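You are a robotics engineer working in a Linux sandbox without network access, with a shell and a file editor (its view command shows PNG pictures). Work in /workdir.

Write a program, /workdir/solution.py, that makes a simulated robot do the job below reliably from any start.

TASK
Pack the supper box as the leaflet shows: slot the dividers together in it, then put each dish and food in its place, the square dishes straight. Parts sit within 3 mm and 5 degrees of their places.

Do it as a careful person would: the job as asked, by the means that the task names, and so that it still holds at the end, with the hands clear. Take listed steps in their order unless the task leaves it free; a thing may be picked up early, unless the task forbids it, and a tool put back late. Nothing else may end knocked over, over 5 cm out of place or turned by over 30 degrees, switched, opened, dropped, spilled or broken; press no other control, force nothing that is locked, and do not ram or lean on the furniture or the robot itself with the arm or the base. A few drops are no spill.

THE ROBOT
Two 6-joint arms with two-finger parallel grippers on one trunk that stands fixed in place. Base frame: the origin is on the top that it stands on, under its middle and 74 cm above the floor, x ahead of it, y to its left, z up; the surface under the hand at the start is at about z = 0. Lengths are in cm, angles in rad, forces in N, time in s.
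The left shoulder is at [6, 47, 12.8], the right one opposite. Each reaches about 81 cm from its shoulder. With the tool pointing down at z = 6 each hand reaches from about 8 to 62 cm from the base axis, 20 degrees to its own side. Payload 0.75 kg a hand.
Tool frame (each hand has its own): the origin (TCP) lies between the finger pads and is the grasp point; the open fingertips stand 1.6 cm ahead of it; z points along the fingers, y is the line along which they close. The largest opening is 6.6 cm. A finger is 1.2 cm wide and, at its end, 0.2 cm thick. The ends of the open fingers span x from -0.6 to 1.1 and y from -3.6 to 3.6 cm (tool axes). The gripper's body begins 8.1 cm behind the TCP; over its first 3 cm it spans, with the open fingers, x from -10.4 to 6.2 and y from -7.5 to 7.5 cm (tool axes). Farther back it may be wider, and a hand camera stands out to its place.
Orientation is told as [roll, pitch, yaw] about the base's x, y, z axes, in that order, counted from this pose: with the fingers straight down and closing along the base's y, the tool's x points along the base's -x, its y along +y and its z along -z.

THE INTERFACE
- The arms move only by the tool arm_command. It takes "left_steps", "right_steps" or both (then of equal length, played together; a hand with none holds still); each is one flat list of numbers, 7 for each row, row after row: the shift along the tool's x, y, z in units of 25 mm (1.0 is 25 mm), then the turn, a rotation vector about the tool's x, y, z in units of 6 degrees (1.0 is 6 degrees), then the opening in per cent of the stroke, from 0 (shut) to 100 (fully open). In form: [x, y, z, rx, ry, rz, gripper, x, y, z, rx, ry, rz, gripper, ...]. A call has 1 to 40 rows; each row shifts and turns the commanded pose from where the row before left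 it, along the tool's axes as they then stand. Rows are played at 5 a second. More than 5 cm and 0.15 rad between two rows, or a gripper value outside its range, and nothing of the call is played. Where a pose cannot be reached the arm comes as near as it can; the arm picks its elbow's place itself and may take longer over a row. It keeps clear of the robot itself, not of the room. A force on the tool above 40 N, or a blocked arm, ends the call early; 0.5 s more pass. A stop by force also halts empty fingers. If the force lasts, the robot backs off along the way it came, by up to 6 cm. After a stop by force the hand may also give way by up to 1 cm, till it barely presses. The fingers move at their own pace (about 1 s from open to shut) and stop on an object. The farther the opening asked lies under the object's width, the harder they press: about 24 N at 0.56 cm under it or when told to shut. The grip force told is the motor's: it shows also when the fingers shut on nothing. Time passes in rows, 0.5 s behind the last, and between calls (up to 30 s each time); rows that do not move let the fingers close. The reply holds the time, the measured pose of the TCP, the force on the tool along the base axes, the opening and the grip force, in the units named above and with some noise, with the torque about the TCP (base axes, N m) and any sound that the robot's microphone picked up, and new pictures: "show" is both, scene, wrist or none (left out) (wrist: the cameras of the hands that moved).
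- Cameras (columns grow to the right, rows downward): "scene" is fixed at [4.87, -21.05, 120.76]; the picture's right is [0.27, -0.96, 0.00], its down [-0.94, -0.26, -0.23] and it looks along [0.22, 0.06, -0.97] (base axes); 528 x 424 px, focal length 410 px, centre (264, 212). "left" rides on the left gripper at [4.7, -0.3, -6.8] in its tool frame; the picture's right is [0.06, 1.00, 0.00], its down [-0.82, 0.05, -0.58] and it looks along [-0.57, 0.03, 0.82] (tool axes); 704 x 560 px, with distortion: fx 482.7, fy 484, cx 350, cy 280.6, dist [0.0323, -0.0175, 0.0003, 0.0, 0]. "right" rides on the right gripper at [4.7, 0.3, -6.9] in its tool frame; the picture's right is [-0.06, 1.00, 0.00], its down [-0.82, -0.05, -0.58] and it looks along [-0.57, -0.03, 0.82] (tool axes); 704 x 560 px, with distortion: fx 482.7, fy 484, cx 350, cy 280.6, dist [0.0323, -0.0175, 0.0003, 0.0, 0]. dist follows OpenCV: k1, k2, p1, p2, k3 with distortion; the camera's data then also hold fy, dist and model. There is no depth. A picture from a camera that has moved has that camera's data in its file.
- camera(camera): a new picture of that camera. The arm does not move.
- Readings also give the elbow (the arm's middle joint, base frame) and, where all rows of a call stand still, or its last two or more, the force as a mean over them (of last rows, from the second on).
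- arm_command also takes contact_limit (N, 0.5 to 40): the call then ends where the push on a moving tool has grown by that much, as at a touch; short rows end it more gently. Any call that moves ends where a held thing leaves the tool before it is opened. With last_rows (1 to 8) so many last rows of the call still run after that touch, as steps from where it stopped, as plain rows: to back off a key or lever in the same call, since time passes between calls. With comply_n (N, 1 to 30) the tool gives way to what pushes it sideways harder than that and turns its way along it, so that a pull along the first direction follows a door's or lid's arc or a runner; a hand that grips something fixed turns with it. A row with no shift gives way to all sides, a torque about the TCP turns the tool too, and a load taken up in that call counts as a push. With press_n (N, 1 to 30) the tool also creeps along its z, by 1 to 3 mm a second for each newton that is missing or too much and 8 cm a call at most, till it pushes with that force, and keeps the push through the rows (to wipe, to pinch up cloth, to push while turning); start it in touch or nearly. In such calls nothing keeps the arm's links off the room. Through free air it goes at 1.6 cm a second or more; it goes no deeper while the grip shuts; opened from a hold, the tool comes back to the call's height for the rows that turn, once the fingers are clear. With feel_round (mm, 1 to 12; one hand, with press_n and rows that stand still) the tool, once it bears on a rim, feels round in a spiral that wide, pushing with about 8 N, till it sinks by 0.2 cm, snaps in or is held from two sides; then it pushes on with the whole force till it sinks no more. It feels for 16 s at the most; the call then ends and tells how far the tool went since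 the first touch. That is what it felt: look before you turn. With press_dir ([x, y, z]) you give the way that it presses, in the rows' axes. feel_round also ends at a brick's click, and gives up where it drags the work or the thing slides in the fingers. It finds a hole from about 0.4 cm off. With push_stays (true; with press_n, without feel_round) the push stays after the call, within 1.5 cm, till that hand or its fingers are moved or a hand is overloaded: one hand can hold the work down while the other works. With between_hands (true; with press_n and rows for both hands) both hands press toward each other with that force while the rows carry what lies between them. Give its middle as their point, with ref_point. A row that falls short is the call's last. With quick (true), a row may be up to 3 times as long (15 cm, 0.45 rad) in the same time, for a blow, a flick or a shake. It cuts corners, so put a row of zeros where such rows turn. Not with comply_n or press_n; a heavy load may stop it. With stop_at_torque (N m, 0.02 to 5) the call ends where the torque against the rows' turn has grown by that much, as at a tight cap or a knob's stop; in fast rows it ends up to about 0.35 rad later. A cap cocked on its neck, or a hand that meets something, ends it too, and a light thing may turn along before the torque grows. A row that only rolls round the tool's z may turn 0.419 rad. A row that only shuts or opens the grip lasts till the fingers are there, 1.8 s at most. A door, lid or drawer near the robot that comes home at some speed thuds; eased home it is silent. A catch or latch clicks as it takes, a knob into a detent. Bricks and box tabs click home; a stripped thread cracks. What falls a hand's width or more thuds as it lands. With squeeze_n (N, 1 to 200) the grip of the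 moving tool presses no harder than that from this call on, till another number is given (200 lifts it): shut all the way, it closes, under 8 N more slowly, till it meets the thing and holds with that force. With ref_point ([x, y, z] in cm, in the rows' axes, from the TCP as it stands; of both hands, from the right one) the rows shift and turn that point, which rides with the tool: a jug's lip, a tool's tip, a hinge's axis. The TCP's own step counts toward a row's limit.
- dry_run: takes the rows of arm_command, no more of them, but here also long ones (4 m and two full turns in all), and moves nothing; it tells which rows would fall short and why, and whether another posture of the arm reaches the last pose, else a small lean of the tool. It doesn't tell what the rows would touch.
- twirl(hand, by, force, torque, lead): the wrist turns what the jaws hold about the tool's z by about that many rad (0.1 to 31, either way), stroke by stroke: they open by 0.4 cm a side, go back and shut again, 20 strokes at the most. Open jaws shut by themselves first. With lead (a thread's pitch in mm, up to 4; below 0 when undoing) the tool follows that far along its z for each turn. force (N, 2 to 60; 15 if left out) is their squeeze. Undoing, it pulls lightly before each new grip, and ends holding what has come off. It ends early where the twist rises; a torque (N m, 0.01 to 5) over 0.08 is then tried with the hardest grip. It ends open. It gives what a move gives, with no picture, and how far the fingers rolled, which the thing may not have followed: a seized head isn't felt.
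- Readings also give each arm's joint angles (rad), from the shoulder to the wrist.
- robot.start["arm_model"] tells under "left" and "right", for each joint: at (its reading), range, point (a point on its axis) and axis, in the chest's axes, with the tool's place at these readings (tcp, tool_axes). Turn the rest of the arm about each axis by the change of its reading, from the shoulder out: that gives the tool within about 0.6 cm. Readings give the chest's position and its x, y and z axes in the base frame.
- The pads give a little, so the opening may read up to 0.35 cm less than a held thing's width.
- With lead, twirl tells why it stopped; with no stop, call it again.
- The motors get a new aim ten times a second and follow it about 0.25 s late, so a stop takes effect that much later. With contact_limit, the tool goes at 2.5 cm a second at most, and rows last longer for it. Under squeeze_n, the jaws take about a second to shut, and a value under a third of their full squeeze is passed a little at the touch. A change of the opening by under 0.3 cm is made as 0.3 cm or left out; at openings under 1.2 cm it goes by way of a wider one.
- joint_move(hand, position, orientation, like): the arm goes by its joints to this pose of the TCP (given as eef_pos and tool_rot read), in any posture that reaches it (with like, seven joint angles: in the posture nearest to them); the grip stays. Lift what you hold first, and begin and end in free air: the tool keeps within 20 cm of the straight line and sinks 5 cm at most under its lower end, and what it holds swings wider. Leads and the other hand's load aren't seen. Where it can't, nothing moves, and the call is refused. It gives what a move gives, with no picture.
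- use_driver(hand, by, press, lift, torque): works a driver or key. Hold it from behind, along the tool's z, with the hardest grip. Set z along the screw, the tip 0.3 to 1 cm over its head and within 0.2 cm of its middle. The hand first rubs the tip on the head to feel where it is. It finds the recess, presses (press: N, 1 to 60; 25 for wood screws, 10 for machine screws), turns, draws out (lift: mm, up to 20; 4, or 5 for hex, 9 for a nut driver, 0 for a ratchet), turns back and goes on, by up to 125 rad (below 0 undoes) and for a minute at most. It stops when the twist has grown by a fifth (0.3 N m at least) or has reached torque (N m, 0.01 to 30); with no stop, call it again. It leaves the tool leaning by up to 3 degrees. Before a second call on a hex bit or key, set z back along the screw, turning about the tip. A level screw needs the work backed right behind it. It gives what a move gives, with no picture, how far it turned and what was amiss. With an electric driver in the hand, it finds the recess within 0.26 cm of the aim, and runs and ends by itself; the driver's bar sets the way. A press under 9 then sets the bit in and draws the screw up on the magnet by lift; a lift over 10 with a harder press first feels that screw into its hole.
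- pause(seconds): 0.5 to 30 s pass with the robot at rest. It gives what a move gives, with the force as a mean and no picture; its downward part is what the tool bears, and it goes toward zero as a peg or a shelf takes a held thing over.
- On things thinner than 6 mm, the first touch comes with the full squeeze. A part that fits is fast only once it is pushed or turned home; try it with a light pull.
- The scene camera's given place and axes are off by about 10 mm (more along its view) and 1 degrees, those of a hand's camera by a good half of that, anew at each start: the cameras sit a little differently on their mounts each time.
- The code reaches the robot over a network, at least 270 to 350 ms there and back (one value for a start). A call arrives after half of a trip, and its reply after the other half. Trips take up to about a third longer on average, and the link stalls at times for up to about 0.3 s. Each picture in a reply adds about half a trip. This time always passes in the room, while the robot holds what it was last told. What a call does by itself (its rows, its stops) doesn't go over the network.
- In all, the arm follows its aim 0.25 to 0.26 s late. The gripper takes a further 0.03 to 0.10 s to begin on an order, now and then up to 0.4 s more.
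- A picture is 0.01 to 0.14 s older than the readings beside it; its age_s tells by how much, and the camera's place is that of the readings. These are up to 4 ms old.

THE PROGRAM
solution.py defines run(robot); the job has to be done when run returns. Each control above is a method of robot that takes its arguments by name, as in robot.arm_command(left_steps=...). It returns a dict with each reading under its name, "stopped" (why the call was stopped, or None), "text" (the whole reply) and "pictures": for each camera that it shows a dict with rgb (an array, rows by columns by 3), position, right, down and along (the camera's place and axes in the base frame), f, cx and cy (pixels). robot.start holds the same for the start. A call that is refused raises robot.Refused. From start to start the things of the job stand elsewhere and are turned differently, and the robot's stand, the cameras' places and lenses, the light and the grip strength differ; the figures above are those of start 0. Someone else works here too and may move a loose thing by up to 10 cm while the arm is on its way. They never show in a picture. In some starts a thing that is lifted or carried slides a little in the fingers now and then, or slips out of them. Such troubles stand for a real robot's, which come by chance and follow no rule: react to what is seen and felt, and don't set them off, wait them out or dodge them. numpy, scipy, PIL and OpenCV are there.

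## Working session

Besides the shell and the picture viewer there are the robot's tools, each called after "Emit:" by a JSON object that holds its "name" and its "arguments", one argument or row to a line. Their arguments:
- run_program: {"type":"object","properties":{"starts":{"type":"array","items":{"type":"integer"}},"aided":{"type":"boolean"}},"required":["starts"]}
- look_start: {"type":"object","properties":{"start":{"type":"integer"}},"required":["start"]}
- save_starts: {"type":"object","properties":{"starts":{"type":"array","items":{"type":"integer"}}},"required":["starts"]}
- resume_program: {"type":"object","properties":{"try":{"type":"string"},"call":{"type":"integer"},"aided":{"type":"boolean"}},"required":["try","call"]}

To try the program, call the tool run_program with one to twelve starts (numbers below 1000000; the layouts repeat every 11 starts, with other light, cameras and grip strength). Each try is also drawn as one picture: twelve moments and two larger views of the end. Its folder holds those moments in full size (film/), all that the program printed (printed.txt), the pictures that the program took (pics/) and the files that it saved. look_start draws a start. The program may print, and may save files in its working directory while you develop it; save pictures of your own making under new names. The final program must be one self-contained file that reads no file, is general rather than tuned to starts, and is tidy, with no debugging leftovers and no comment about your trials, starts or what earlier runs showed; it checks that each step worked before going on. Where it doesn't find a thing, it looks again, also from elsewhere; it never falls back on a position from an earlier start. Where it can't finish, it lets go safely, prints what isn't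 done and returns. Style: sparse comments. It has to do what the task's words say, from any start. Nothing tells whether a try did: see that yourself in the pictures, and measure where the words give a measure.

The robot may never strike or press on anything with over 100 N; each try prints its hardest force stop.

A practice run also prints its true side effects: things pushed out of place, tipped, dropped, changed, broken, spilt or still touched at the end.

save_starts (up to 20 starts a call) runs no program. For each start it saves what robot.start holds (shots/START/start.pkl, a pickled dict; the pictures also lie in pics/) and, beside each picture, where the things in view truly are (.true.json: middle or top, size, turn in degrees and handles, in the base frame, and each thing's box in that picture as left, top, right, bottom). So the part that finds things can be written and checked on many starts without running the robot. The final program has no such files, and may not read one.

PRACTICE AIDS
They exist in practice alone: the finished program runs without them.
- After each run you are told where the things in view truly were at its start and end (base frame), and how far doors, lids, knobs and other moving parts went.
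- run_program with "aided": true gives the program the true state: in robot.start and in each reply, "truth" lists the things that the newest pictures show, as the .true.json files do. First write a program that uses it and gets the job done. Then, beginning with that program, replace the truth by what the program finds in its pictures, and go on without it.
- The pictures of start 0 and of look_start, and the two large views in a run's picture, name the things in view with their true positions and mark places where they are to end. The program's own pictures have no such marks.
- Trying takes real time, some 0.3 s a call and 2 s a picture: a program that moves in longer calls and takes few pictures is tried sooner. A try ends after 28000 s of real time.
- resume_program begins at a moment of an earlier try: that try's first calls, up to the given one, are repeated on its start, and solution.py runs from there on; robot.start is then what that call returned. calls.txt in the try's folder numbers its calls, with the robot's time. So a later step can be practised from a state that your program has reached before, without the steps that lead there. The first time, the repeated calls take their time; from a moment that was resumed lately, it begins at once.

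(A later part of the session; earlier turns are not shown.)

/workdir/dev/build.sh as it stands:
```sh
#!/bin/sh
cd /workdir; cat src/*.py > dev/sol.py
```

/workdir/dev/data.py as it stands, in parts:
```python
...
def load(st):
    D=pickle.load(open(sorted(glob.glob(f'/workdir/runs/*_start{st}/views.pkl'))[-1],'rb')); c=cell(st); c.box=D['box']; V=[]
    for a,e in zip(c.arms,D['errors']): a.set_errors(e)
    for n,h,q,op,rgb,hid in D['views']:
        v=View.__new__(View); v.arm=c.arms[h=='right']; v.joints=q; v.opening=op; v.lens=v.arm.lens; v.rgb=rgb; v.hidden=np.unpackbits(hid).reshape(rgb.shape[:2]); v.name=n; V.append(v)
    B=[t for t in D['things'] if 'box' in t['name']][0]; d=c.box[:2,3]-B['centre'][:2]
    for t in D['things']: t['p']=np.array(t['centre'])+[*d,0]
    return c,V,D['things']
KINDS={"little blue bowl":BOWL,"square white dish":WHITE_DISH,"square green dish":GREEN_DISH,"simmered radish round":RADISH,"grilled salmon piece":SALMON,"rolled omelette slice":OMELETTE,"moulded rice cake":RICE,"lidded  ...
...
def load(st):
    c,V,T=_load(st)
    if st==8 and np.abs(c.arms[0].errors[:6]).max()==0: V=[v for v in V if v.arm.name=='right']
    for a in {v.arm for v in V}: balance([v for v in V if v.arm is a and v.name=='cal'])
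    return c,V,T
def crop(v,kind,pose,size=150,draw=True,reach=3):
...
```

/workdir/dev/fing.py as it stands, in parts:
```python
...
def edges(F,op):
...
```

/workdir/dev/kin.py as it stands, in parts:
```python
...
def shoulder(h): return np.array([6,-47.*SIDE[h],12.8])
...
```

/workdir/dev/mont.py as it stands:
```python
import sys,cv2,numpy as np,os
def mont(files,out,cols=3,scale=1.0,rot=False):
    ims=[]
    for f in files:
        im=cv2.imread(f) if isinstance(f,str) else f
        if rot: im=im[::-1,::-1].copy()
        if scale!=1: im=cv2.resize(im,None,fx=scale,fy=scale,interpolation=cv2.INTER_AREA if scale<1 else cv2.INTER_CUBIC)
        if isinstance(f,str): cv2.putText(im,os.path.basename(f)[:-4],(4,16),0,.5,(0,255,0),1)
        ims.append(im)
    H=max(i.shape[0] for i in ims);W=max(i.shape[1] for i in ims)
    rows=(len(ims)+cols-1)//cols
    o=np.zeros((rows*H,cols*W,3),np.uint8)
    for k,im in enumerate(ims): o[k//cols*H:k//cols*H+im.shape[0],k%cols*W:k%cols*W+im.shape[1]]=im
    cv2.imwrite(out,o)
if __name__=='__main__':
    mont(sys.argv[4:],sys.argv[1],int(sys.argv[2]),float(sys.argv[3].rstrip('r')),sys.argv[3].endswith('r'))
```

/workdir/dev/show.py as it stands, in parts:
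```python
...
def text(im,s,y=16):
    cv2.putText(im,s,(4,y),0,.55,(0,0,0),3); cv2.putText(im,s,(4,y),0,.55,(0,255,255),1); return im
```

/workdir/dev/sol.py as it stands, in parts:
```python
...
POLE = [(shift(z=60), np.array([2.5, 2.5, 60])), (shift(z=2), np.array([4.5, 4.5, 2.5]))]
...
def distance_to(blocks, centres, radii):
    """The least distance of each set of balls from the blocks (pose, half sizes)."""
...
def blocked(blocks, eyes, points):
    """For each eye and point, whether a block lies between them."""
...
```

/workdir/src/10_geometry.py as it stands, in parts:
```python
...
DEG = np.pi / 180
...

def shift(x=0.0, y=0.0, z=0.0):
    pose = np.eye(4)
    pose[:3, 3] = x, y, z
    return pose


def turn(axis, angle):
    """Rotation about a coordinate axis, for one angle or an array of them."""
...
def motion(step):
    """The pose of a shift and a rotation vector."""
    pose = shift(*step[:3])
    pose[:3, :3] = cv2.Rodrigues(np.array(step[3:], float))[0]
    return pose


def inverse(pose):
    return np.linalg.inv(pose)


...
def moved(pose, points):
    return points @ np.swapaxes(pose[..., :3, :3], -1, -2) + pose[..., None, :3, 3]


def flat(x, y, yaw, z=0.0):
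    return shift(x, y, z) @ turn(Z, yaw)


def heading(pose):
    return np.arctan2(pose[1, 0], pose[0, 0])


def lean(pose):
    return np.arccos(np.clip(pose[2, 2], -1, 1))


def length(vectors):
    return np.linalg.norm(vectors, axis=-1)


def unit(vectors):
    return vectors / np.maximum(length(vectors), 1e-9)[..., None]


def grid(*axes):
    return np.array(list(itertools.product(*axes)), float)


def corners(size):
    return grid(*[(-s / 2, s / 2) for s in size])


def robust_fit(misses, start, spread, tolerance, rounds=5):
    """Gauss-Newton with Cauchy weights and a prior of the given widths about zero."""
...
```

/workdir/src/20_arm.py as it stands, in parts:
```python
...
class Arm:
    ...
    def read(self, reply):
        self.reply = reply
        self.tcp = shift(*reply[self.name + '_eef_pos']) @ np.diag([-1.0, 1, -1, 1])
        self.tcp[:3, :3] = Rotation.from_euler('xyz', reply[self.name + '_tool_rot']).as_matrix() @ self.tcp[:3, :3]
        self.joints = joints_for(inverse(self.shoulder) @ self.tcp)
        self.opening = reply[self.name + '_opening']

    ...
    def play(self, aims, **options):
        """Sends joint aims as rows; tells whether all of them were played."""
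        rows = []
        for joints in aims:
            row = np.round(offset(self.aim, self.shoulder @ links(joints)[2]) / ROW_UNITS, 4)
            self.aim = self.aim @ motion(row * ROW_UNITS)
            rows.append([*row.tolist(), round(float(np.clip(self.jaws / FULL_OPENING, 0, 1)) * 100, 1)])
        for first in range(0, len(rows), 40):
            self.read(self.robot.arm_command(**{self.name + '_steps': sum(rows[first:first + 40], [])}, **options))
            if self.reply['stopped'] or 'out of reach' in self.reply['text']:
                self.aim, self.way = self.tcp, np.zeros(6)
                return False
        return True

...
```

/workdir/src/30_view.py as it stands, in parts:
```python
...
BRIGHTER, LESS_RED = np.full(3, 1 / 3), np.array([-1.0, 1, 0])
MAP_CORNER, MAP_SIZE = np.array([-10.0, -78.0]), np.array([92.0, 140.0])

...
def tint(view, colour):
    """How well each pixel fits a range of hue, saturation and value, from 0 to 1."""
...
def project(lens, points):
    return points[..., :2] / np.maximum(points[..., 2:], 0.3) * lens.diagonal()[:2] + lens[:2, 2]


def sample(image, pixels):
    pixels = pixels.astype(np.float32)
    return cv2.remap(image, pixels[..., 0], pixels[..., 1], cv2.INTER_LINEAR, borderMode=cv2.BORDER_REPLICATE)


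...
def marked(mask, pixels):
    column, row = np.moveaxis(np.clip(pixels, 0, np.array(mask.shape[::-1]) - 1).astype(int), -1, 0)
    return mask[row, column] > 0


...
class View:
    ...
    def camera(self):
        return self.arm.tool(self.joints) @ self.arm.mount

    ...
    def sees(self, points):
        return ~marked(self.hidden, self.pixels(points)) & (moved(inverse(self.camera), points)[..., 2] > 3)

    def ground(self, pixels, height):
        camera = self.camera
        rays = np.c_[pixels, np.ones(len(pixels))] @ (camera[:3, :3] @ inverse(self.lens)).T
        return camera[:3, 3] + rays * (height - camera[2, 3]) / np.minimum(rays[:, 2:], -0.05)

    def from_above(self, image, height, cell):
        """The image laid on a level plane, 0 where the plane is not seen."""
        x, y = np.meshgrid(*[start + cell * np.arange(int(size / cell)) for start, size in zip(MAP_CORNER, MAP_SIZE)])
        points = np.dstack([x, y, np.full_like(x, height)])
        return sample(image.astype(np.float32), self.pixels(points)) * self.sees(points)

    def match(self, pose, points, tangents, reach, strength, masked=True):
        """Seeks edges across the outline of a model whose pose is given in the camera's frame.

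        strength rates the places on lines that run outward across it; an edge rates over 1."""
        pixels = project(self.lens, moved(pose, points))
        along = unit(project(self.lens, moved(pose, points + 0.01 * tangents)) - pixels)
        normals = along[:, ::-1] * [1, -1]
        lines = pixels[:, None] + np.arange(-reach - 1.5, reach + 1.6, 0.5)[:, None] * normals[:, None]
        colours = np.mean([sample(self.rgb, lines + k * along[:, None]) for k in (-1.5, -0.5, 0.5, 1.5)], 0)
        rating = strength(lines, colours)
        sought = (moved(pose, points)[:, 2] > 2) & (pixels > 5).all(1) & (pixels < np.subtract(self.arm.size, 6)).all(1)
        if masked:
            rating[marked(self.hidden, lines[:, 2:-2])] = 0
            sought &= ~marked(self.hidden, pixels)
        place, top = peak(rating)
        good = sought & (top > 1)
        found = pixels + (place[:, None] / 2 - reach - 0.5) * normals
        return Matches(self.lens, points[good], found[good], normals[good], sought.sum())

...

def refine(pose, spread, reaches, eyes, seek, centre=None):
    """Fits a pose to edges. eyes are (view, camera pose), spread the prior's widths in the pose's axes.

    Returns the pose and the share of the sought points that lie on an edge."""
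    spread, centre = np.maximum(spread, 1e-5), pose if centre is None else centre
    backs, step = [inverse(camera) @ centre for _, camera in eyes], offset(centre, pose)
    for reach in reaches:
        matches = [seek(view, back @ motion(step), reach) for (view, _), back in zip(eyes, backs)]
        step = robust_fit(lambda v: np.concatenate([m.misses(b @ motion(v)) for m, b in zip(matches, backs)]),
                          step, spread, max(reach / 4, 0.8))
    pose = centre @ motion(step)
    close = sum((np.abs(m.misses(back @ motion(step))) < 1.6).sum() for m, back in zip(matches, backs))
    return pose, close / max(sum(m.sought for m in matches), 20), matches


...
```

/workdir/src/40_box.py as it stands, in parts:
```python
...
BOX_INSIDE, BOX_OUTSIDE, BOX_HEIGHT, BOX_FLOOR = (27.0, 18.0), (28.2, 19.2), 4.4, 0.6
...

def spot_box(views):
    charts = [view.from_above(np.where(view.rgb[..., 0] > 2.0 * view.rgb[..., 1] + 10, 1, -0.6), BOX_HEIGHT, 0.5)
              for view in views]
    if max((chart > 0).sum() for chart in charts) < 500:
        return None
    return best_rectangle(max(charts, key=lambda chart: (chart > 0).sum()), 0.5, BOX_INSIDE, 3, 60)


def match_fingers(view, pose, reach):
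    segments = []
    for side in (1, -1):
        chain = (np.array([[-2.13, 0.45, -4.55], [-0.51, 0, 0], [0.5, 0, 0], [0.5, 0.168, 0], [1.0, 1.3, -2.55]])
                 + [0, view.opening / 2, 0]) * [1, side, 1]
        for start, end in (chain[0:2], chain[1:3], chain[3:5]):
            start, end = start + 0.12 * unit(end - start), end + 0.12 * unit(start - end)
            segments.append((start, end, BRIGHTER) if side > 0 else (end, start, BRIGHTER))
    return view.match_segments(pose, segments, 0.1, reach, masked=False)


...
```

View /workdir/w/a.png

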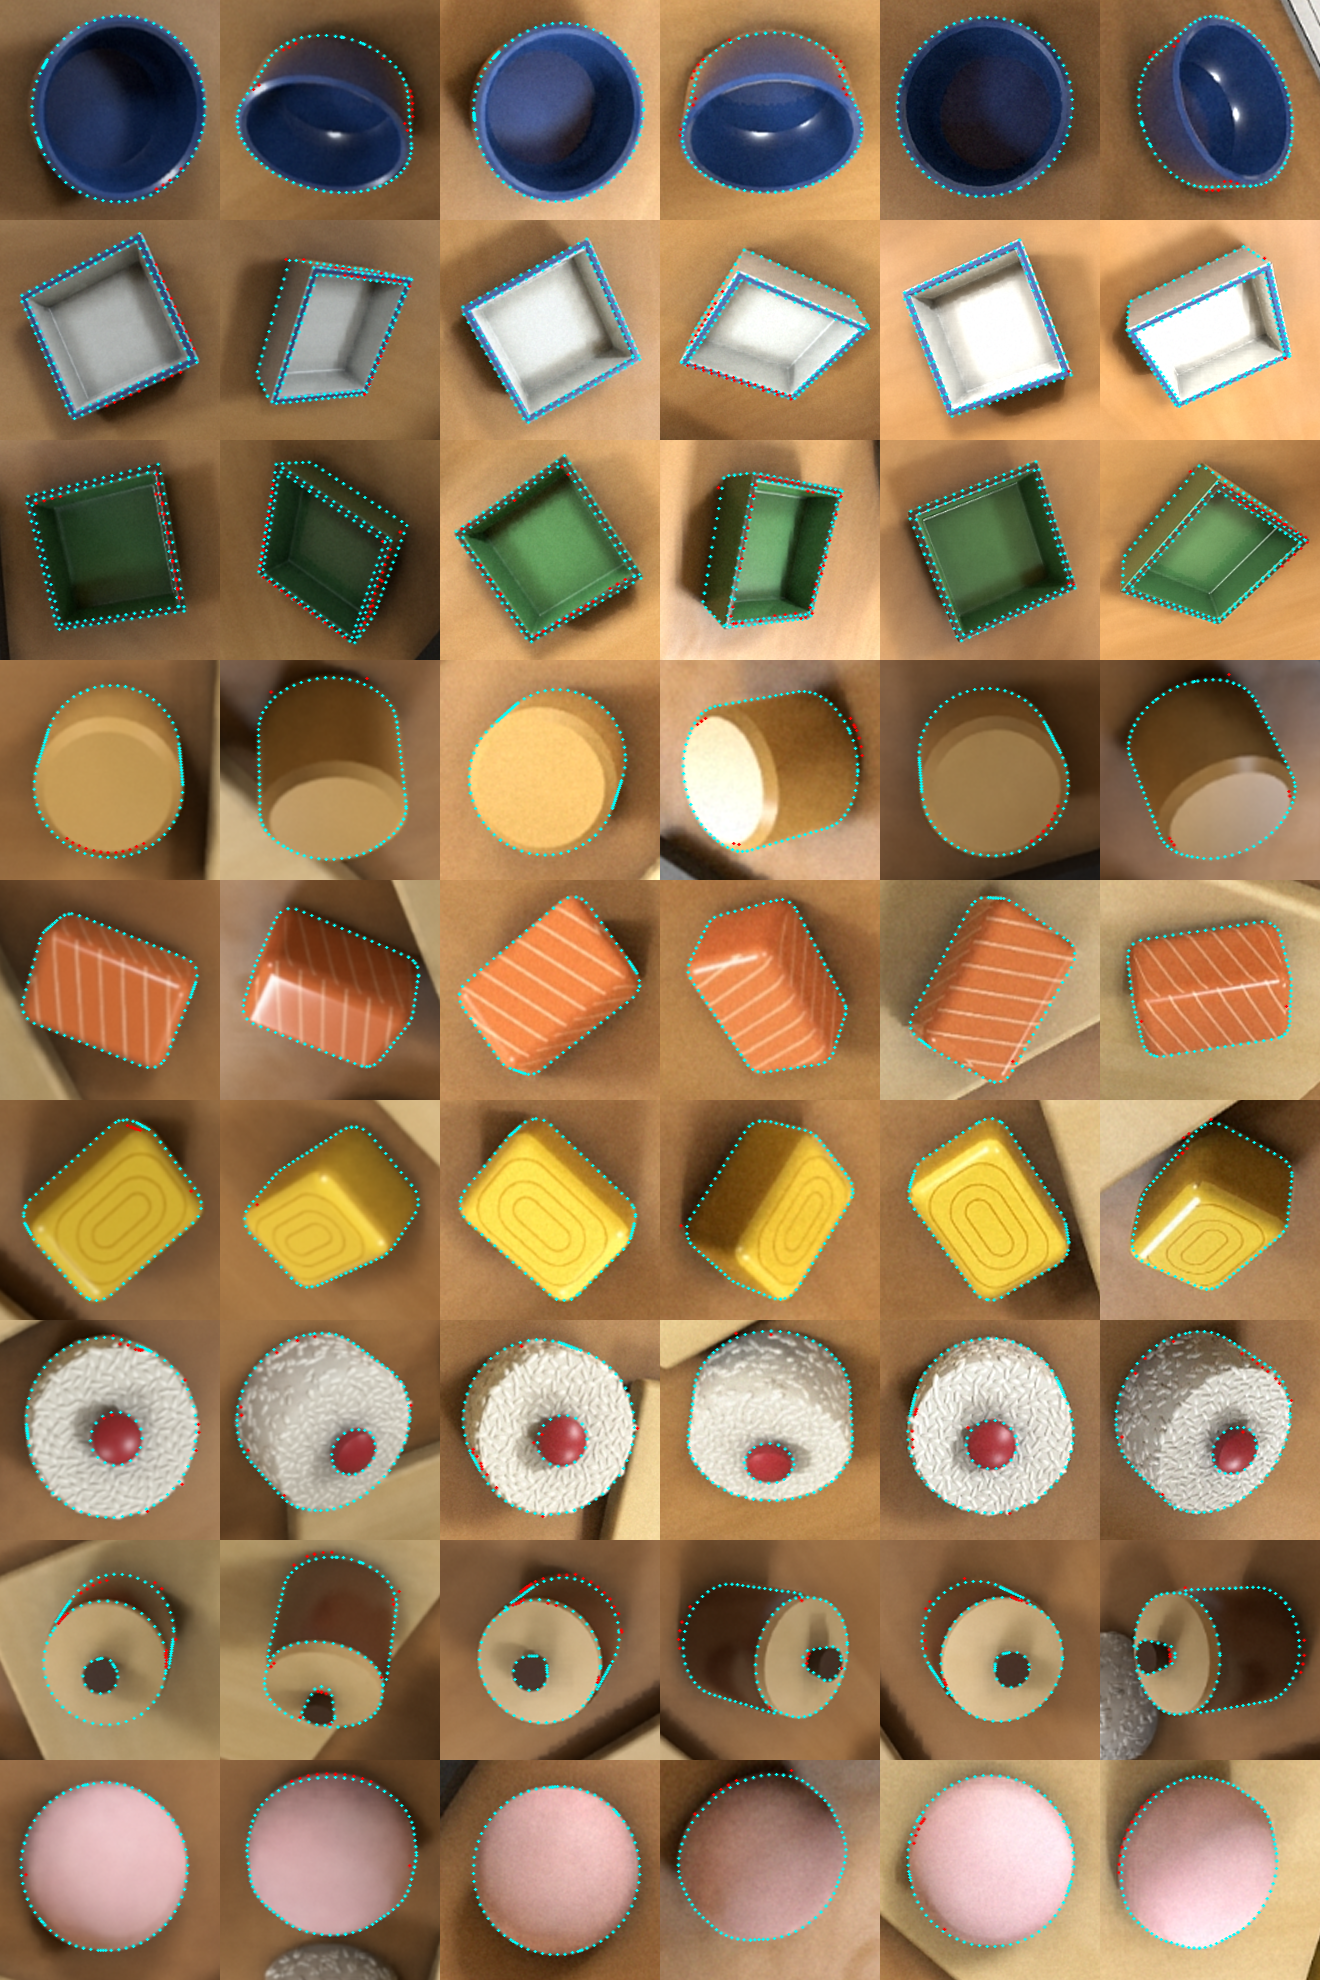

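```bash
cd /workdir && python3 - <<'E'
p='src/30_view.py'; s=open(p).read()
a=s.index('def refine(')
s=s[:a]+'''def refine(pose, spread, reaches, eyes, seek, play=0.0):
    """Fits a pose to edges. eyes are (view, camera pose), spread the prior's widths in the pose's axes.

    Each camera may be off by play. Returns the pose, the share of the sought points that lie
    on an edge, and the matches."""
    spread = np.maximum(np.r_[spread, np.tile([play, play, 3 * play], len(eyes) * (play > 0))], 1e-5)
    backs, values = [inverse(camera) @ pose for _, camera in eyes], np.zeros(len(spread))

    def seen(v):
        step = motion(v[:6])
        return [shift(*v[6 + 3 * k:9 + 3 * k]) @ back @ step for k, back in enumerate(backs)]

    def misses(v):
        return np.concatenate([m.misses(at) for m, at in zip(matches, seen(v))])

    for reach in reaches:
        matches = [seek(view, at, reach) for (view, _), at in zip(eyes, seen(values))]
        values = robust_fit(misses, values, spread, max(reach / 4, 0.8), 4)
    share = (np.abs(misses(values)) < 1.4).sum() / max(sum(m.sought for m in matches), 20)
    return pose @ motion(values[:6]), share, matches


def rectangles(chart, size, rim, steps, count):
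    """The level poses at which a rectangle is most filled, and its surround least, in a chart."""
    radius = int((length(np.array(size)) / 2 + rim) / MAP_CELL)
    points = np.dstack(np.meshgrid(*[np.arange(-radius, radius + 1) * MAP_CELL] * 2))
    scores = []
    for yaw in np.arange(steps) * np.pi / steps:
        beyond = (np.abs(points @ turn(Z, yaw)[:2, :2]) - np.array(size) / 2).max(2)
        inside, around = beyond < 0, (beyond > rim / 3) & (beyond < rim)
        kernel = np.float32(inside / inside.sum() - around / around.sum())
        scores.append(cv2.filter2D(np.float32(chart), -1, kernel, borderType=cv2.BORDER_CONSTANT))
    best, poses = np.max(scores, 0), []
    for _ in range(count):
        row, column = np.unravel_index(best.argmax(), best.shape)
        poses.append(flat(*MAP[row, column, :2], np.argmax([score[row, column] for score in scores]) * np.pi / steps))
        best[(np.abs(moved(inverse(poses[-1]), MAP)[..., :2]) < np.array(size) / 2 + rim).all(2)] = -9
    return poses
'''
s=s.replace("MAP_CORNER, MAP_SIZE = np.array([-10.0, -78.0]), np.array([92.0, 140.0])",
"MAP_CELL = 0.5\nMAP = np.dstack(np.meshgrid(np.arange(-8, 78, MAP_CELL), np.arange(-78, 62, MAP_CELL), [0]))")
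a=s.index('    def from_above'); b=s.index('    def match(self')
s=s[:a]+'''    def from_above(self, image, height):
        """The image laid on a level plane, and where that plane is seen."""
        points = MAP + [0, 0, height]
        seen = self.sees(points)
        return sample(np.float32(image), self.pixels(points)) * seen, seen

'''+s[b:]
a=s.index('    def ground'); b=s.index('    def from_above')
s=s[:a]+s[b:]
open(p,'w').write(s)

p='src/40_box.py'; s=open(p).read()
a=s.index('def spot_box'); b=s.index('def match_fingers')
s=s[:a]+'''def spot_box(views):
    chart = max((view.from_above(view.rgb[..., 0] > 2.0 * view.rgb[..., 1] + 10, BOX_HEIGHT)[0] for view in views),
                key=np.sum)
    return rectangles(chart, BOX_INSIDE, 3, 60, 1)[0] if chart.sum() > 500 else None


'''+s[b:]
open(p,'w').write(s)
E
cat > src/50_things.py <<'E'

# ---------------------------------------------------------------- things

ANY = (-999, 999)
BLUE, GREEN, YELLOW = ((205, 270), (0.2, 2), ANY), ((52, 160), (0.2, 2), ANY), ((37, 60), (0.5, 2), (0.6, 9))
WHITE, PINK, RED = (ANY, (-1, 0.24), (0.6, 9)), ((-40, 16), (0.09, 0.42), (0.7, 9)), ((-20, 4), (0.4, 2), ANY)
ORANGE, OCHRE = ((13, 24.5), (0.42, 2), (0.85, 9)), ((32.5, 41), (0.44, 0.75), (0.7, 9))
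BROWN, CREAM, BLACK = ((12, 28), (0.25, 2), (0.25, 0.95)), ((34, 46), (0.2, 0.5), (0.85, 9)), (ANY, ANY, (-1, 0.48))
UMBER, PAPER, WOOD = ((0, 50), ANY, (0, 0.75)), (ANY, (-1, 0.13), (0.7, 9)), ((24, 33), (0.25, 0.7), (0.55, 9))


def lathe(*profile):
    """A round body from its radii at some heights."""
    angles = np.arange(40) * np.pi / 20
    return np.vstack([np.c_[r * np.cos(angles), r * np.sin(angles), np.full(40, z)] for r, z in profile])


def square(*profile):
    return np.vstack([grid((-r, r), (-r, r), [z]) for r, z in profile])


def pillow(size, radius=0.0):
    ball = unit(grid(*[(0, 0.41, 1)] * 3)[1:]) * radius + np.array(size) / 2 - radius
    return np.unique(np.vstack([ball * signs for signs in corners((2, 2, 2))]), axis=0) + [0, 0, size[2] / 2]


def carried(pose, blocks):
    return [(pose @ at, half) for at, half in blocks]


class Kind:
    """A shape of convex, coloured parts, with its origin in the middle of its bounds.

    It looks the same after a turn by period degrees, and may come to rest rolled by the given angles."""

    def __init__(self, name, period, rolls, *parts):
        self.name, self.period, self.rolls = name, period * DEG, rolls
        self.size = np.ptp(np.vstack([part for part, _ in parts]), axis=0)
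        self.parts = [(part - [0, 0, self.size[2] / 2], colour) for part, colour in parts]
        self.points = np.vstack([part for part, _ in self.parts])
        self.radius = length(self.points).max()

    def foot(self, pose):
        return moved(pose, self.points)[:, 2].min()

    def resting(self, pose, floor):
        return shift(z=floor - self.foot(pose)) @ pose

    def outline(self, pose, count, blocks=()):
        """Points, tangents and part numbers of the edges that a camera sees of the shape at this pose."""
        pieces, fronts = [], []
        spacing = 2 * np.pi * self.radius / length(pose[:3, 3]) / count
        for k in np.argsort([length(moved(pose, part).mean(0)) for part, _ in self.parts]):
            part = self.parts[k][0]
            ring = part[cv2.convexHull(np.float32(project(np.eye(3), moved(pose, part)) * 500), returnPoints=False)[:, 0]]
            runs, rays = np.roll(ring, -1, 0) - ring, unit(moved(pose, ring))
            planes = np.cross(rays, np.roll(rays, -1, 0))
            ends = np.cumsum(length(planes))
            places = np.arange(spacing / 2, ends[-1], spacing)
            side = np.searchsorted(ends, places)
            points = ring[side] + runs[side] * (1 - (ends[side] - places) / length(planes)[side])[:, None]
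            seen = ~blocked(blocks, np.zeros((1, 3)), moved(pose, points))
            for front in fronts:
                seen &= (unit(moved(pose, points)) @ front.T).min(1) < -0.005
            fronts.append(unit(planes))
            pieces.append((points[seen], unit(runs[side])[seen], np.full(seen.sum(), k)))
        return map(np.concatenate, zip(*pieces))

    def tints(self, view, pixels, parts):
        """How well the pixels, a row for each point, have the colour of that point's part."""
        fit = np.zeros(pixels.shape[:2], np.float32)
        for k in np.unique(parts):
            fit[parts == k] = sample(tint(view, self.parts[k][1]), pixels[parts == k])
        return fit

    def match(self, view, pose, reach, blocks=()):
        points, tangents, parts = self.outline(pose, 50 + 6 * self.radius, blocks)

        def strength(lines, colours):
            step, outward = colours[:, 4:] - colours[:, :-4], 2.5 * (lines[:, 2:3] - lines[:, :1])
            fall = self.tints(view, lines[:, 2:-2] - outward, parts) - self.tints(view, lines[:, 2:-2] + outward, parts)
            return np.sqrt(length(2 * step - step.mean(2, keepdims=True)) / 7) * (1 + fall * (0.8 if reach > 3 else 0.3))

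        return view.match(pose, points, tangents, reach, strength)

    def sides(self, view, pose, steps, width, blocks=()):
        """Colour fit just inside and just outside the outline for each shift, where it is seen, and the parts."""
        back = inverse(view.camera)
        points, tangents, parts = self.outline(back @ pose, 24 + 2 * self.radius, carried(back, blocks))
        points, tangents = moved(back @ pose, points), tangents @ (back @ pose)[:3, :3].T
        pixels = project(view.lens, points[:, None] + steps @ back[:3, :3].T)
        outward = (unit(np.cross(tangents, points))[:, :2] * width * view.lens[0, 0] / points[:, 2:])[:, None]
        seen = ~marked(view.hidden, pixels) & (points[:, 2:] > 2)
        return self.tints(view, pixels - outward, parts), self.tints(view, pixels + outward, parts), seen, parts

    def contrast(self, views, pose, steps, width, blocks=()):
        """The shift of the pose at which the right colours best end at the outline, and how well."""
        total, count = 0, 0
        for view in views:
            inside, outside, seen, _ = self.sides(view, pose, steps, width, blocks)
            total, count = total + ((inside - outside) * seen).sum(0), count + np.maximum(seen.sum(0), len(seen) / 2)
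        scores = total / np.maximum(count, 1)
        return scores.max(), shift(*steps[scores.argmax()]) @ pose

    def colouring(self, views, pose, blocks=()):
        """How well the part that does so worst shows its colour."""
        inside, _, seen, parts = map(np.concatenate, zip(*[self.sides(view, pose, np.zeros((1, 3)), 0.13, blocks)
                                                           for view in views]))
        return min([inside[(parts == k) & seen[:, 0]].mean() for k in np.unique(parts[seen[:, 0]])], default=0)

    def fit(self, views, pose, spread, reaches, blocks=(), play=0.1):
        """Returns the fitted pose and the share of the outline that lies on edges."""
        def seek(view, seen_pose, reach):
            return self.match(view, seen_pose, reach, carried(inverse(view.camera), blocks))

        return refine(pose, spread, reaches, [(view, view.camera) for view in views], seek, play)[:2]

    def seek(self, views, near, span=2.0, floors=(0, 1.2), blocks=()):
        """The best score and pose of the shape at rest about a level pose."""
        steps = grid(*[np.arange(-span, span + 0.1, 0.25)] * 2, floors)
        best = 0, None
        for roll in self.rolls:
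            if self.radius > 6:
                yaws = np.array([-4, -2, 0, 2, 4]) * DEG
            else:
                yaws = np.arange(0, max(2 * np.pi if roll % 180 else self.period, 0.02) - 0.01, 15 * DEG)
            poses = [self.resting(near @ turn(Z, yaw) @ turn(X, roll * DEG), 0) for yaw in yaws]
            contrast, pose = max((self.contrast(views, pose, steps, 0.28, blocks) for pose in poses), key=first)
            if contrast > 0.12:
                tip = 0.3 if self.radius < 6 else 0.03
                pose, share = self.fit(views, pose, [1, 1, 1, tip, tip, 0.3 * (self.period > 0)], (9, 5, 3, 3), blocks)
                score = share * min(1, 0.3 + 1.4 * self.colouring(views, pose, blocks)) * min(1, 0.4 + 1.5 * contrast)
                best = max(best, (score * (1 if roll == 0 else 0.88), pose), key=first)
        return best

    def spot(self, views, blocks, count=5):
        """Scores and poses of the likeliest places of the shape, the best first."""
        height = self.size[2] * (0.6 if self.radius < 6 else 1.1)
        charts, seen = map(np.array, zip(*[view.from_above(tint(view, self.parts[0][1]), height) for view in views]))
        weights = np.array([view.weight(MAP) for view in views]) * seen
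        chart = (charts * weights).sum(0) / (weights.sum(0) + 0.1)
        chart[distance_to(blocks, MAP[..., None, :] + [0, 0, 1], 0) < 0] = 0
        found = []
        for near in rectangles(chart, 0.8 * self.size[:2] + 0.2, 1.8, 1 if self.radius < 6 else 60, count):
            points = moved(near, corners(self.size * [0.7, 0.7, 0])) + [0, 0, height]
            chosen = best_views(views, points, blocks)
            found.append(self.seek(chosen, near, blocks=blocks) if chosen else (0, None))
        return sorted(found, key=first, reverse=True)


def best_views(views, points, blocks, count=3):
    worth = [view.weight(points).mean() * (view.sees(points) & ~blocked(blocks, view.camera[None, :3, 3], points)).mean() ** 3
             for view in views]
    return [views[k] for k in np.argsort(worth)[::-1][:count] if worth[k] > 0.15 * max(worth)]


def dish(name, colour, rim):
    return Kind(name, 90, (0, 90, 180), (square((2.45, 0), (2.84, 1.78)), colour), (square((2.81, 1.79)), rim),
                (square((2.58, 1.8)), colour))


LONG_DIVIDER = Kind('long divider', 180, (0, 90), (pillow((26.8, 0.6, 3.6)), BLACK))
SHORT_DIVIDER = Kind('short divider', 180, (0, 90), (pillow((17.8, 0.6, 3.6)), BLACK))
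WHITE_DISH, GREEN_DISH = dish('white dish', WHITE, BLUE), dish('green dish', GREEN, UMBER)
BOWL = Kind('blue bowl', 0, (0, 90, 180), (lathe((1.98, 0), (2.41, 0.44), (2.79, 2.45), (2.74, 2.5)), BLUE))
RADISH = Kind('radish', 0, (0, 90), (lathe((1.52, 0), (1.75, 0.26), (1.75, 2.84), (1.52, 3.1)), OCHRE))
SALMON = Kind('salmon', 180, (0, 90), (pillow((4.02, 2.63, 2.3), 0.45), ORANGE))
OMELETTE = Kind('omelette', 180, (0, 90), (pillow((3.8, 2.8, 2.42), 0.53), YELLOW))
RICE = Kind('rice cake', 0, (0, 90, 180), (lathe((2.53, 0), (2.69, 0.34), (2.69, 2.63), (2.54, 2.89)), WHITE),
            (lathe((0.28, 2.85), (0.66, 3.03), (0.81, 3.31), (0.66, 3.59), (0.28, 3.78)), RED))
POT = Kind('soy pot', 0, (0, 90), (lathe((1.51, 0), (1.87, 0.38), (1.87, 3.18), (1.7, 3.68)), BROWN),
           (lathe((1.78, 3.68), (1.78, 4.1)), CREAM), (lathe((0.27, 4.1), (0.5, 4.92)), BROWN))
SWEET = Kind('bean sweet', 0, (0, 180), (lathe((1.8, 0), (2.39, 0.45), (2.43, 1.1), (2.27, 1.9), (1.66, 2.6),
                                               (0.8, 2.98), (0.1, 3.1)), PINK))
LEAFLET = Kind('leaflet', 360, (0,), (np.array([[x, y, z] for x in (-21, 21) for y, z in ((-9.6, 0.2), (4.3, 26.4))]), PAPER))


def leaflet_blocks(views):
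    """The leaflet on its stand as a slanted slab with a block behind it, or None."""
    chart = np.mean([view.from_above(tint(view, PAPER), 2)[0] for view in views], 0)
    views = best_views(views, grid([62], np.linspace(-35, 25, 7), [2]), (), 10)
    steps = grid(np.arange(52, 78, 1.5), np.arange(-40, 30, 1.5), [0])
    _, pose = max((LEAFLET.contrast(views, LEAFLET.resting(turn(Z, yaw * DEG), 0.2), steps, 1.2)
                   for yaw in range(-115, -64, 5)), key=first)
    return LEAFLET.fit(views, pose, [2, 2, 0, 0, 0, 0.1], (25, 12, 6, 3))
E
python3 - <<'E'
p='/workdir/src/30_view.py'; s=open(p).read()
s=s.replace('''    def from_above(''','''    def weight(self, points):
        """Higher for points that are seen from near and from above."""
        rays = self.camera[:3, 3] - points
        return 40 * np.maximum(rays[..., 2], 0) / (rays ** 2).sum(-1) * np.minimum(40 / length(rays), 1)

    def from_above(''')
open(p,'w').write(s)
p='/workdir/src/10_geometry.py'; s=open(p).read()
s=s.replace('''def shift(x''','''def first(pair):
    return pair[0]


def shift(x''',1)
open(p,'w').write(s)
p='/workdir/src/20_arm.py'; s=open(p).read()
s=s.replace("for first in range(0, len(rows), 40)","for k in range(0, len(rows), 40)").replace("rows[first:first + 40]","rows[k:k + 40]")
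open(p,'w').write(s)
E
dev/build.sh; cat >> dev/data.py <<'E'
KINDS.update({'long divider':LONG_DIVIDER,'short divider':SHORT_DIVIDER})
E
cat > dev/tspot.py <<'E'
exec(open('/workdir/dev/data.py').read())
for st in map(int,sys.argv[1:]):
    c,V,T=load(st); vs=[v for v in V if v.name=='cal']; t0=time.time()
    L=[t for t in T if t['name']=='leaflet'][0]; p,sh=leaflet_blocks(vs); print(st,'leaflet',p[:2,3]-L['p'][:2],round(heading(p)/DEG-L['yaw'],1),round(sh,2))
    blocks=[(p@shift(0,2.5,0),np.array([21,3,13])),(c.box@shift(z=2.2),np.array([14.4,9.9,2.2]))]+POLE+[(a.shoulder@shift(z=-10),np.array([9,9,3])) for a in c.arms]
    for n,K in KINDS.items():
        ts=[t for t in T if t['name']==n]; F=K.spot(vs,blocks); s=''; bad=False
        for k,(sc,p) in enumerate(F):
            if p is None: continue
            t=min(ts,key=lambda t:length(t['p']-p[:3,3])); d=length(t['p']-p[:3,3])
            if d<1.5: s+=' [%.2f d%.2f tilt%d/%d]'%(sc,d,lean(p)/DEG,t['tilt']); bad|=abs(lean(p)/DEG-t['tilt'])>12
            else: s+=' %.2f'%sc; bad|=k<len(ts)
        seen=sum(v.sees(ts[0]['p'][None])[0] for v in vs)
        if bad or F[len(ts)-1][0]<.55 or F[len(ts)][0]>.35: print('  ','BAD' if bad else '',K.name,seen,s)
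    print('   t',round(time.time()-t0))
E
export OMP_NUM_THREADS=1; (python3 dev/tspot.py 0 1 2 3 4 > /tmp/o1 2>&1 &  python3 dev/tspot.py 5 6 7 9 10 > /tmp/o2 2>&1; wait); cat /tmp/o1 /tmp/o2
```

```text
0 leaflet [0.31 0.17] 0.1 0.81
   BAD white dish 4  [0.78 d1.11 tilt170/0] 0.44 0.37 0.21 0.18
   BAD green dish 6  0.87 0.13 0.12
    omelette 3  [0.42 d0.80 tilt6/0] 0.35 0.16 0.13
   BAD rice cake 5  [0.75 d0.97 tilt174/0] 0.47 0.31 0.25 0.10
   BAD soy pot 6  0.63 0.33 [0.30 d0.29 tilt0/0] 0.13 0.11
    bean sweet 2  [0.80 d0.38 tilt3/0] 0.51 0.28 0.21 0.18
   BAD long divider 4  0.72 0.47 0.34 0.30 0.21
    short divider 4  [0.82 d0.10 tilt3/0] [0.82 d0.29 tilt7/0] 0.81 0.75 0.20
   t 15
1 leaflet [  4.27 -20.81] -14.7 0.18
   BAD white dish 7  [0.76 d1.13 tilt164/0] 0.49 0.43 0.33 0.22
   BAD green dish 6  [0.72 d0.32 tilt173/0] 0.28
    radish 7  [0.81 d0.20 tilt5/0] 0.65 0.54 0.20 0.17
    salmon 9  [1.00 d0.16 tilt2/0] [0.96 d0.19 tilt1/0]
   BAD rice cake 5  [0.82 d0.83 tilt178/0] 0.44 0.40 0.28 0.27
    soy pot 16  [0.30 d0.10 tilt0/0] 0.10 0.09 0.08 0.06
    bean sweet 6  [0.98 d0.31 tilt4/0] 0.39 0.39 0.22 0.21
   BAD long divider 10  0.84 0.34 0.32 0.19 0.16
    short divider 10  [0.84 d0.23 tilt5/0] [0.81 d0.24 tilt5/0] 0.78 0.25 0.21
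   t 14
2 leaflet [0.15 0.25] 0.8 0.92
    white dish 18  [0.85 d0.23 tilt1/0] 0.51 0.44 0.31 0.15
   BAD green dish 16  [0.60 d0.69 tilt161/0] 0.14 0.12
   BAD rice cake 6  [0.79 d0.77 tilt178/0] 0.40 0.36 0.30 0.14
   BAD soy pot 7  [0.58 d0.64 tilt110/90] 0.33 0.13 0.10 0.10
    bean sweet 19  [0.96 d0.17 tilt2/0] 0.67 0.45 0.39 0.23
    long divider 8  [0.89 d0.23 tilt2/0] 0.58 0.45
   BAD short divider 10  0.91 [0.81 d0.15 tilt5/0] 0.80 [0.76 d0.08 tilt4/0]
   t 14
3 leaflet [0.33 0.24] 0.2 0.92
    blue bowl 13  [0.64 d0.26 tilt0/0] 0.38 0.14
   BAD white dish 15  [0.73 d0.67 tilt155/0] 0.69 0.48 0.35 0.23
   BAD green dish 4  0.95 0.10 0.09
    radish 6  [0.64 d0.44 tilt85/90] [0.42 d0.46 tilt91/90] 0.25 0.19 0.12
    rice cake 20  [0.97 d0.24 tilt0/0] 0.64 0.44 0.34 0.09
    soy pot 12  [0.48 d0.67 tilt87/90] 0.13 0.12 0.08 0.06
    bean sweet 8  [0.74 d0.54 tilt7/0] 0.70 0.46 0.40 0.39
Traceback (most recent call last):
  File "/workdir/dev/tspot.py", line 7, in <module>
    ts=[t for t in T if t['name']==n]; F=K.spot(vs,blocks); s=''; bad=False
                                         ~~~~~~^^^^^^^^^^^
  File "/workdir/dev/sol.py", line 711, in spot
    found.append(self.seek(chosen, near, blocks=blocks) if chosen else (0, None))
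                 ~~~~~~~~~^^^^^^^^^^^^^^^^^^^^^^^^^^^^^
  File "/workdir/dev/sol.py", line 695, in seek
    pose, share = self.fit(views, pose, [1, 1, 1, tip, tip, 0.3 * (self.period > 0)], (9, 5, 3, 3), blocks)
                  ~~~~~~~~^^^^^^^^^^^^^^^^^^^^^^^^^^^^^^^^^^^^^^^^^^^^^^^^^^^^^^^^^^^^^^^^^^^^^^^^^^^^^^^^^
  File "/workdir/dev/sol.py", line 680, in fit
    return refine(pose, spread, reaches, [(view, view.camera) for view in views], seek, play)[:2]
           ~~~~~~^^^^^^^^^^^^^^^^^^^^^^^^^^^^^^^^^^^^^^^^^^^^^^^^^^^^^^^^^^^^^^^^^^^^^^^^^^^^
  File "/workdir/dev/sol.py", line 451, in refine
    matches = [seek(view, at, reach) for (view, _), at in zip(eyes, seen(values))]
               ~~~~^^^^^^^^^^^^^^^^^
  File "/workdir/dev/sol.py", line 678, in seek
    return self.match(view, seen_pose, reach, carried(inverse(view.camera), blocks))
           ~~~~~~~~~~^^^^^^^^^^^^^^^^^^^^^^^^^^^^^^^^^^^^^^^^^^^^^^^^^^^^^^^^^^^^^^^
  File "/workdir/dev/sol.py", line 648, in match
    return view.match(pose, points, tangents, reach, strength)
           ~~~~~~~~~~^^^^^^^^^^^^^^^^^^^^^^^^^^^^^^^^^^^^^^^^^
  File "/workdir/dev/sol.py", line 413, in match
    colours = np.mean([sample(self.rgb, lines + k * along[:, None]) for k in (-1.5, -0.5, 0.5, 1.5)], 0)
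                       ~~~~~~^^^^^^^^^^^^^^^^^^^^^^^^^^^^^^^^^^^^^^
  File "/workdir/dev/sol.py", line 307, in sample
    return cv2.remap(image, pixels[..., 0], pixels[..., 1], cv2.INTER_LINEAR, borderMode=cv2.BORDER_REPLICATE)
           ~~~~~~~~~^^^^^^^^^^^^^^^^^^^^^^^^^^^^^^^^^^^^^^^^^^^^^^^^^^^^^^^^^^^^^^^^^^^^^^^^^^^^^^^^^^^^^^^^^^
cv2.error: OpenCV(4.12.0) /io/opencv/modules/imgproc/src/imgwarp.cpp:1703: error: (-215:Assertion failed) !_map1.empty() in function 'remap'

5 leaflet [0.24 0.02] 0.3 0.85
   BAD white dish 10  [0.73 d0.69 tilt177/0] 0.43 0.32 0.18 0.18
   BAD green dish 8  0.89
    radish 4  [0.84 d1.05 tilt2/0] [0.82 d1.37 tilt3/0] 0.60 0.14
    rice cake 17  [0.99 d0.19 tilt0/0] 0.38 0.38 0.13 0.12
   BAD soy pot 11  0.10 0.10 0.08 0.06 0.03
    bean sweet 10  [0.98 d0.19 tilt1/0] 0.64 0.34 0.33 0.22
    long divider 14  [0.77 d0.18 tilt6/0] 0.58 0.33 0.30 0.06
   BAD short divider 11  0.90 [0.86 d0.03 tilt0/0] [0.83 d0.16 tilt3/0] 0.65 0.20
   t 15
6 leaflet [0.26 0.02] 0.2 0.9
   BAD white dish 12  [0.74 d1.26 tilt171/0] 0.47 0.35 0.24 0.20
   BAD green dish 3  0.91 0.27 0.26
    radish 6  [0.80 d0.09 tilt5/0] [0.51 d0.09 tilt3/0] 0.24 0.24 0.16
    omelette 14  [0.99 d0.17 tilt1/0] [0.83 d0.53 tilt0/0] 0.17 0.14
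    rice cake 18  [0.97 d0.10 tilt0/0] 0.39 0.38 0.28 0.23
   BAD soy pot 4  0.70 [0.39 d0.08 tilt4/0] 0.11 0.10 0.10
    bean sweet 13  [0.95 d0.36 tilt2/0] 0.57 0.36 0.32 0.27
    long divider 8  [0.68 d0.37 tilt3/0] 0.43 0.38 0.16 0.14
   BAD short divider 11  [0.91 d0.18 tilt3/0] 0.78 0.63 0.18
   t 15
7 leaflet [0.38 0.1 ] -0.2 0.94
   BAD blue bowl 12  [0.55 d0.87 tilt26/0] 0.28 0.25
    white dish 4  [0.66 d0.45 tilt1/0] 0.44 0.36 0.15
    radish 18  [0.98 d0.15 tilt0/0] 0.42 0.30 0.14
   BAD omelette 5  [0.84 d1.15 tilt24/0] 0.18 0.11
   BAD rice cake 7  [0.79 d1.04 tilt175/0] 0.38 0.32 0.18
   BAD soy pot 6  0.45 0.44 0.11 0.11 0.09
    bean sweet 9  [0.92 d0.32 tilt1/0] 0.61 0.34 0.34
    long divider 7  [0.70 d0.52 tilt3/0] 0.53 0.43 0.40 0.29
   BAD short divider 9  [0.86 d0.13 tilt3/0] 0.77 0.61 0.17
   t 14
9 leaflet [0.17 0.09] 0.2 0.85
    blue bowl 17  [0.79 d0.25 tilt0/0] 0.37 0.26 0.08
   BAD white dish 11  0.87 0.43 0.43 0.40
   BAD green dish 10  [0.49 d0.52 tilt177/0] 0.18 0.17
    rice cake 7  [0.88 d0.39 tilt0/0] 0.42 0.28 0.20
    soy pot 7  [0.39 d0.41 tilt0/0] 0.17 0.10 0.09 0.05
   BAD bean sweet 5  0.58 0.58 [0.49 d0.39 tilt2/0] 0.31 0.30
   BAD short divider 11  0.86 0.84 [0.81 d0.16 tilt0/0] [0.76 d0.24 tilt5/0] 0.19
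   t 15
10 leaflet [ 0.25 -0.1 ] -0.4 0.88
   BAD white dish 5  [0.71 d0.85 tilt162/0] 0.49 0.44 0.30 0.17
   BAD green dish 8  0.62 [0.57 d0.30 tilt178/0] [0.42 d0.87 tilt4/0]
    radish 10  [0.93 d0.24 tilt0/0] [0.65 d0.26 tilt2/0] 0.17 0.14 0.08
    rice cake 10  [0.92 d0.32 tilt0/0] 0.39 0.33 0.32 0.15
    soy pot 12  [0.38 d0.30 tilt1/0] 0.12 0.11 0.07
    long divider 8  [0.77 d0.06 tilt2/0] 0.69 0.50 0.44 0.23
   BAD short divider 6  [0.91 d0.20 tilt8/0] 0.77 [0.76 d0.37 tilt8/0] 0.58 0.18
   t 15
```

```bash
cd /workdir && python3 - <<'E'
p='src/30_view.py'; s=open(p).read()
s=s.replace('''spread the prior's widths in the pose's axes.
''','''spread the prior's widths for shift and turn.
''')
s=s.replace('''[play, play, 3 * play]''','''[play, play, 2 * play]''')
s=s.replace('''    backs, values = [inverse(camera) @ pose for _, camera in eyes], np.zeros(len(spread))

    def seen(v):
        step = motion(v[:6])
        return [shift(*v[6 + 3 * k:9 + 3 * k]) @ back @ step for k, back in enumerate(backs)]
''','''    backs, values = [inverse(camera) for _, camera in eyes], np.zeros(len(spread))
    centre, attitude = shift(*pose[:3, 3]), shift(*-pose[:3, 3]) @ pose

    def seen(v):
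        trial = centre @ motion(v[:6]) @ attitude
        return [shift(*v[6 + 3 * k:9 + 3 * k]) @ back @ trial for k, back in enumerate(backs)]
''').replace("return pose @ motion(values[:6]), share","return centre @ motion(values[:6]) @ attitude, share")
s=s.replace('''    pixels = pixels.astype(np.float32)
    return cv2.remap''','''    if not pixels.size:
        return np.zeros(pixels.shape[:2] + image.shape[2:])
    pixels = pixels.astype(np.float32)
    return cv2.remap''')
open(p,'w').write(s)
p='src/50_things.py'; s=open(p).read()
s=s.replace('''        """How well the part that does so worst shows its colour."""''','''        """How well the parts show their colours."""''')
s=s.replace('''        return min([inside[(parts == k) & seen[:, 0]].mean() for k in np.unique(parts[seen[:, 0]])], default=0)''','''        inside, parts = inside[seen], parts[seen[:, 0]]
        return np.mean([min(1, 2 * inside[parts == k].mean()) for k in np.unique(parts)] or [0])''')
s=s.replace("play=0.1","play=0.04")
s=s.replace('''                tip = 0.3 if self.radius < 6 else 0.03
                pose, share = self.fit(views, pose, [1, 1, 1, tip, tip, 0.3 * (self.period > 0)], (9, 5, 3, 3), blocks)
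                score = share * min(1, 0.3 + 1.4 * self.colouring(views, pose, blocks)) * min(1, 0.4 + 1.5 * contrast)
                best = max(best, (score * (1 if roll == 0 else 0.88), pose), key=first)''','''                tip = 0.25 / self.radius
                pose, share = self.fit(views, pose, [1, 1, 0.06, tip, tip, 0.3], (9, 5, 3, 3), blocks)
                score = share * self.colouring(views, pose, blocks) * min(1, 0.4 + 1.5 * contrast)
                self.dbg = share, self.colouring(views, pose, blocks), contrast
                if score * (1 if roll == 0 else 0.85) > best[0]: self.dbg2 = self.dbg
                best = max(best, (score * (1 if roll == 0 else 0.85), pose), key=first)''')
open(p,'w').write(s)
E
dev/build.sh; cat > dev/tspot2.py <<'E'
exec(open('/workdir/dev/data.py').read())
import collections
out=collections.defaultdict(list); ims=[]
for st in map(int,sys.argv[2:]):
    c,V,T=load(st); L=[t for t in T if t['name']=='leaflet'][0]; p=flat(*L['p'][:2],L['yaw']*DEG,13)
    blocks=[(p@shift(0,6,0),np.array([21,3,13])),(p@shift(0,-2.65,.3)@turn(X,62*DEG)@shift(z=-2),np.array([21,15,2.2])),(c.box@shift(z=2.2),np.array([14.4,9.9,2.2]))]+POLE+[(a.shoulder@shift(z=-10),np.array([9,9,3])) for a in c.arms]
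    for n,K in KINDS.items():
        ts=[t for t in T if t['name']==n]; vs=[v for v in V if v.name==(n if 'divider' not in n else 'divider rack')]
        if not vs: continue
        F=K.spot(vs,blocks,3); s=''; bad=False; true=[];false=[0]
        for k,(sc,p) in enumerate(F):
            if p is None: continue
            t=min(ts,key=lambda t:length(t['p']-p[:3,3])); d=length(t['p']-p[:3,3])
            if d<1: s+=' [%.2f d%.2f tilt%d/%d]'%(sc,d,lean(p)/DEG,t['tilt']); bad|=abs(lean(p)/DEG-t['tilt'])>7 and k<len(ts); true.append(sc)
            else: s+=' %.2f'%sc; bad|=k<len(ts); false.append(sc)
        out[K.name].append('%.2f/%.2f'%(max(true,default=0),max(false)))
        if bad or max(true,default=0)<.55:
            print(st,'BAD' if bad else '',K.name,s)
            if F[0][1] is not None: ims+=[show.text(crop(v,K,F[0][1],250),'%d %.2f'%(st,F[0][0])) for v in (vs*2)[:2]]
for n in out: print(n,*out[n])
if ims: mont(ims,'/workdir/w/%s.png'%sys.argv[1],6)
E
export OMP_NUM_THREADS=1; (python3 dev/tspot2.py a 0 1 2 3 4 > /tmp/o1 2>&1 &  python3 dev/tspot2.py b 5 6 7 9 10 > /tmp/o2 2>&1; wait); cat /tmp/o1 /tmp/o2
```

```text
0 BAD green dish  [0.74 d0.21 tilt178/0] 0.18
0 BAD short divider  [0.82 d0.74 tilt4/0] 0.80 0.15
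1 BAD long divider  0.56 0.43 0.20
1 BAD short divider  0.58 0.52 0.34
2 BAD long divider  0.66 0.53 0.48
2 BAD short divider  [0.74 d0.58 tilt4/0] 0.69 0.65
3 BAD long divider  0.74 0.68 0.51
3 BAD short divider  0.86 0.83 [0.72 d0.59 tilt1/0]
4 BAD green dish  [0.48 d0.20 tilt175/0] 0.07
4 BAD radish  0.44 0.02
4 BAD omelette  0.64 0.61 0.29
4 BAD soy pot  0.44 0.18 0.14
4 BAD long divider  0.68 0.57 0.57
4 BAD short divider  [0.82 d0.65 tilt2/0] 0.60 0.53
blue bowl 0.84/0.00 0.89/0.21 0.93/0.10 0.95/0.00 0.86/0.31
white dish 0.76/0.35 0.72/0.34 0.80/0.49 0.95/0.30 0.90/0.69
green dish 0.74/0.18 0.75/0.00 0.92/0.00 0.88/0.00 0.48/0.07
radish 0.93/0.20 0.87/0.03 0.91/0.00 0.83/0.07 0.00/0.44
salmon 0.95/0.07 0.98/0.08 0.99/0.00 0.99/0.48 0.98/0.29
omelette 0.85/0.00 0.96/0.55 0.99/0.07 0.96/0.08 0.00/0.64
rice cake 0.89/0.26 0.90/0.52 0.90/0.54 0.87/0.57 0.87/0.36
soy pot 0.70/0.17 0.74/0.15 0.73/0.39 0.79/0.13 0.00/0.44
bean sweet 0.99/0.14 0.99/0.00 0.98/0.00 0.97/0.50 0.97/0.00
long divider 0.64/0.51 0.00/0.56 0.00/0.66 0.00/0.74 0.00/0.68
short divider 0.82/0.80 0.00/0.58 0.74/0.69 0.72/0.86 0.82/0.60
5 BAD long divider  0.64 0.55 0.53
5 BAD short divider  0.96 [0.79 d0.50 tilt1/0] [0.71 d0.74 tilt0/0]
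6 BAD green dish  [0.61 d0.40 tilt177/0]
6 BAD long divider  0.76 0.54 0.34
6 BAD short divider  0.82 0.81 [0.74 d0.55 tilt1/0]
7 BAD long divider  0.58 [0.51 d0.37 tilt0/0] 0.26
7 BAD short divider  [0.91 d0.67 tilt5/0] 0.59 0.50
9 BAD white dish  0.80 [0.76 d0.23 tilt0/0] 0.67
9 BAD soy pot  0.25 0.19 0.15
9 BAD long divider  0.83 0.55 0.46
9 BAD short divider  0.89 0.80 [0.64 d0.61 tilt2/0]
10 BAD green dish  [0.65 d0.41 tilt179/0]
10 BAD long divider  0.60 0.50 0.47
10 BAD short divider  [0.77 d0.66 tilt2/0] 0.67 [0.63 d0.52 tilt2/0]
blue bowl 0.89/0.07 0.82/0.00 0.90/0.81 0.88/0.07 0.87/0.00
white dish 0.89/0.54 0.96/0.30 0.79/0.53 0.76/0.80 0.96/0.52
green dish 0.89/0.05 0.61/0.00 0.76/0.00 0.86/0.00 0.65/0.00
radish 0.87/0.12 0.90/0.15 0.74/0.29 1.00/0.55 1.00/0.51
salmon 0.98/0.00 0.99/0.60 0.97/0.00 0.97/0.00 1.00/0.00
omelette 0.93/0.00 0.98/0.14 0.97/0.43 1.00/0.13 0.96/0.00
rice cake 0.96/0.42 0.92/0.57 0.88/0.53 0.89/0.39 0.89/0.65
soy pot 0.88/0.13 0.86/0.14 0.84/0.14 0.00/0.25 0.59/0.18
bean sweet 1.00/0.00 0.99/0.33 0.97/0.00 0.97/0.07 0.96/0.09
long divider 0.00/0.64 0.00/0.76 0.51/0.58 0.00/0.83 0.00/0.60
short divider 0.79/0.96 0.74/0.82 0.91/0.59 0.64/0.89 0.77/0.67
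```

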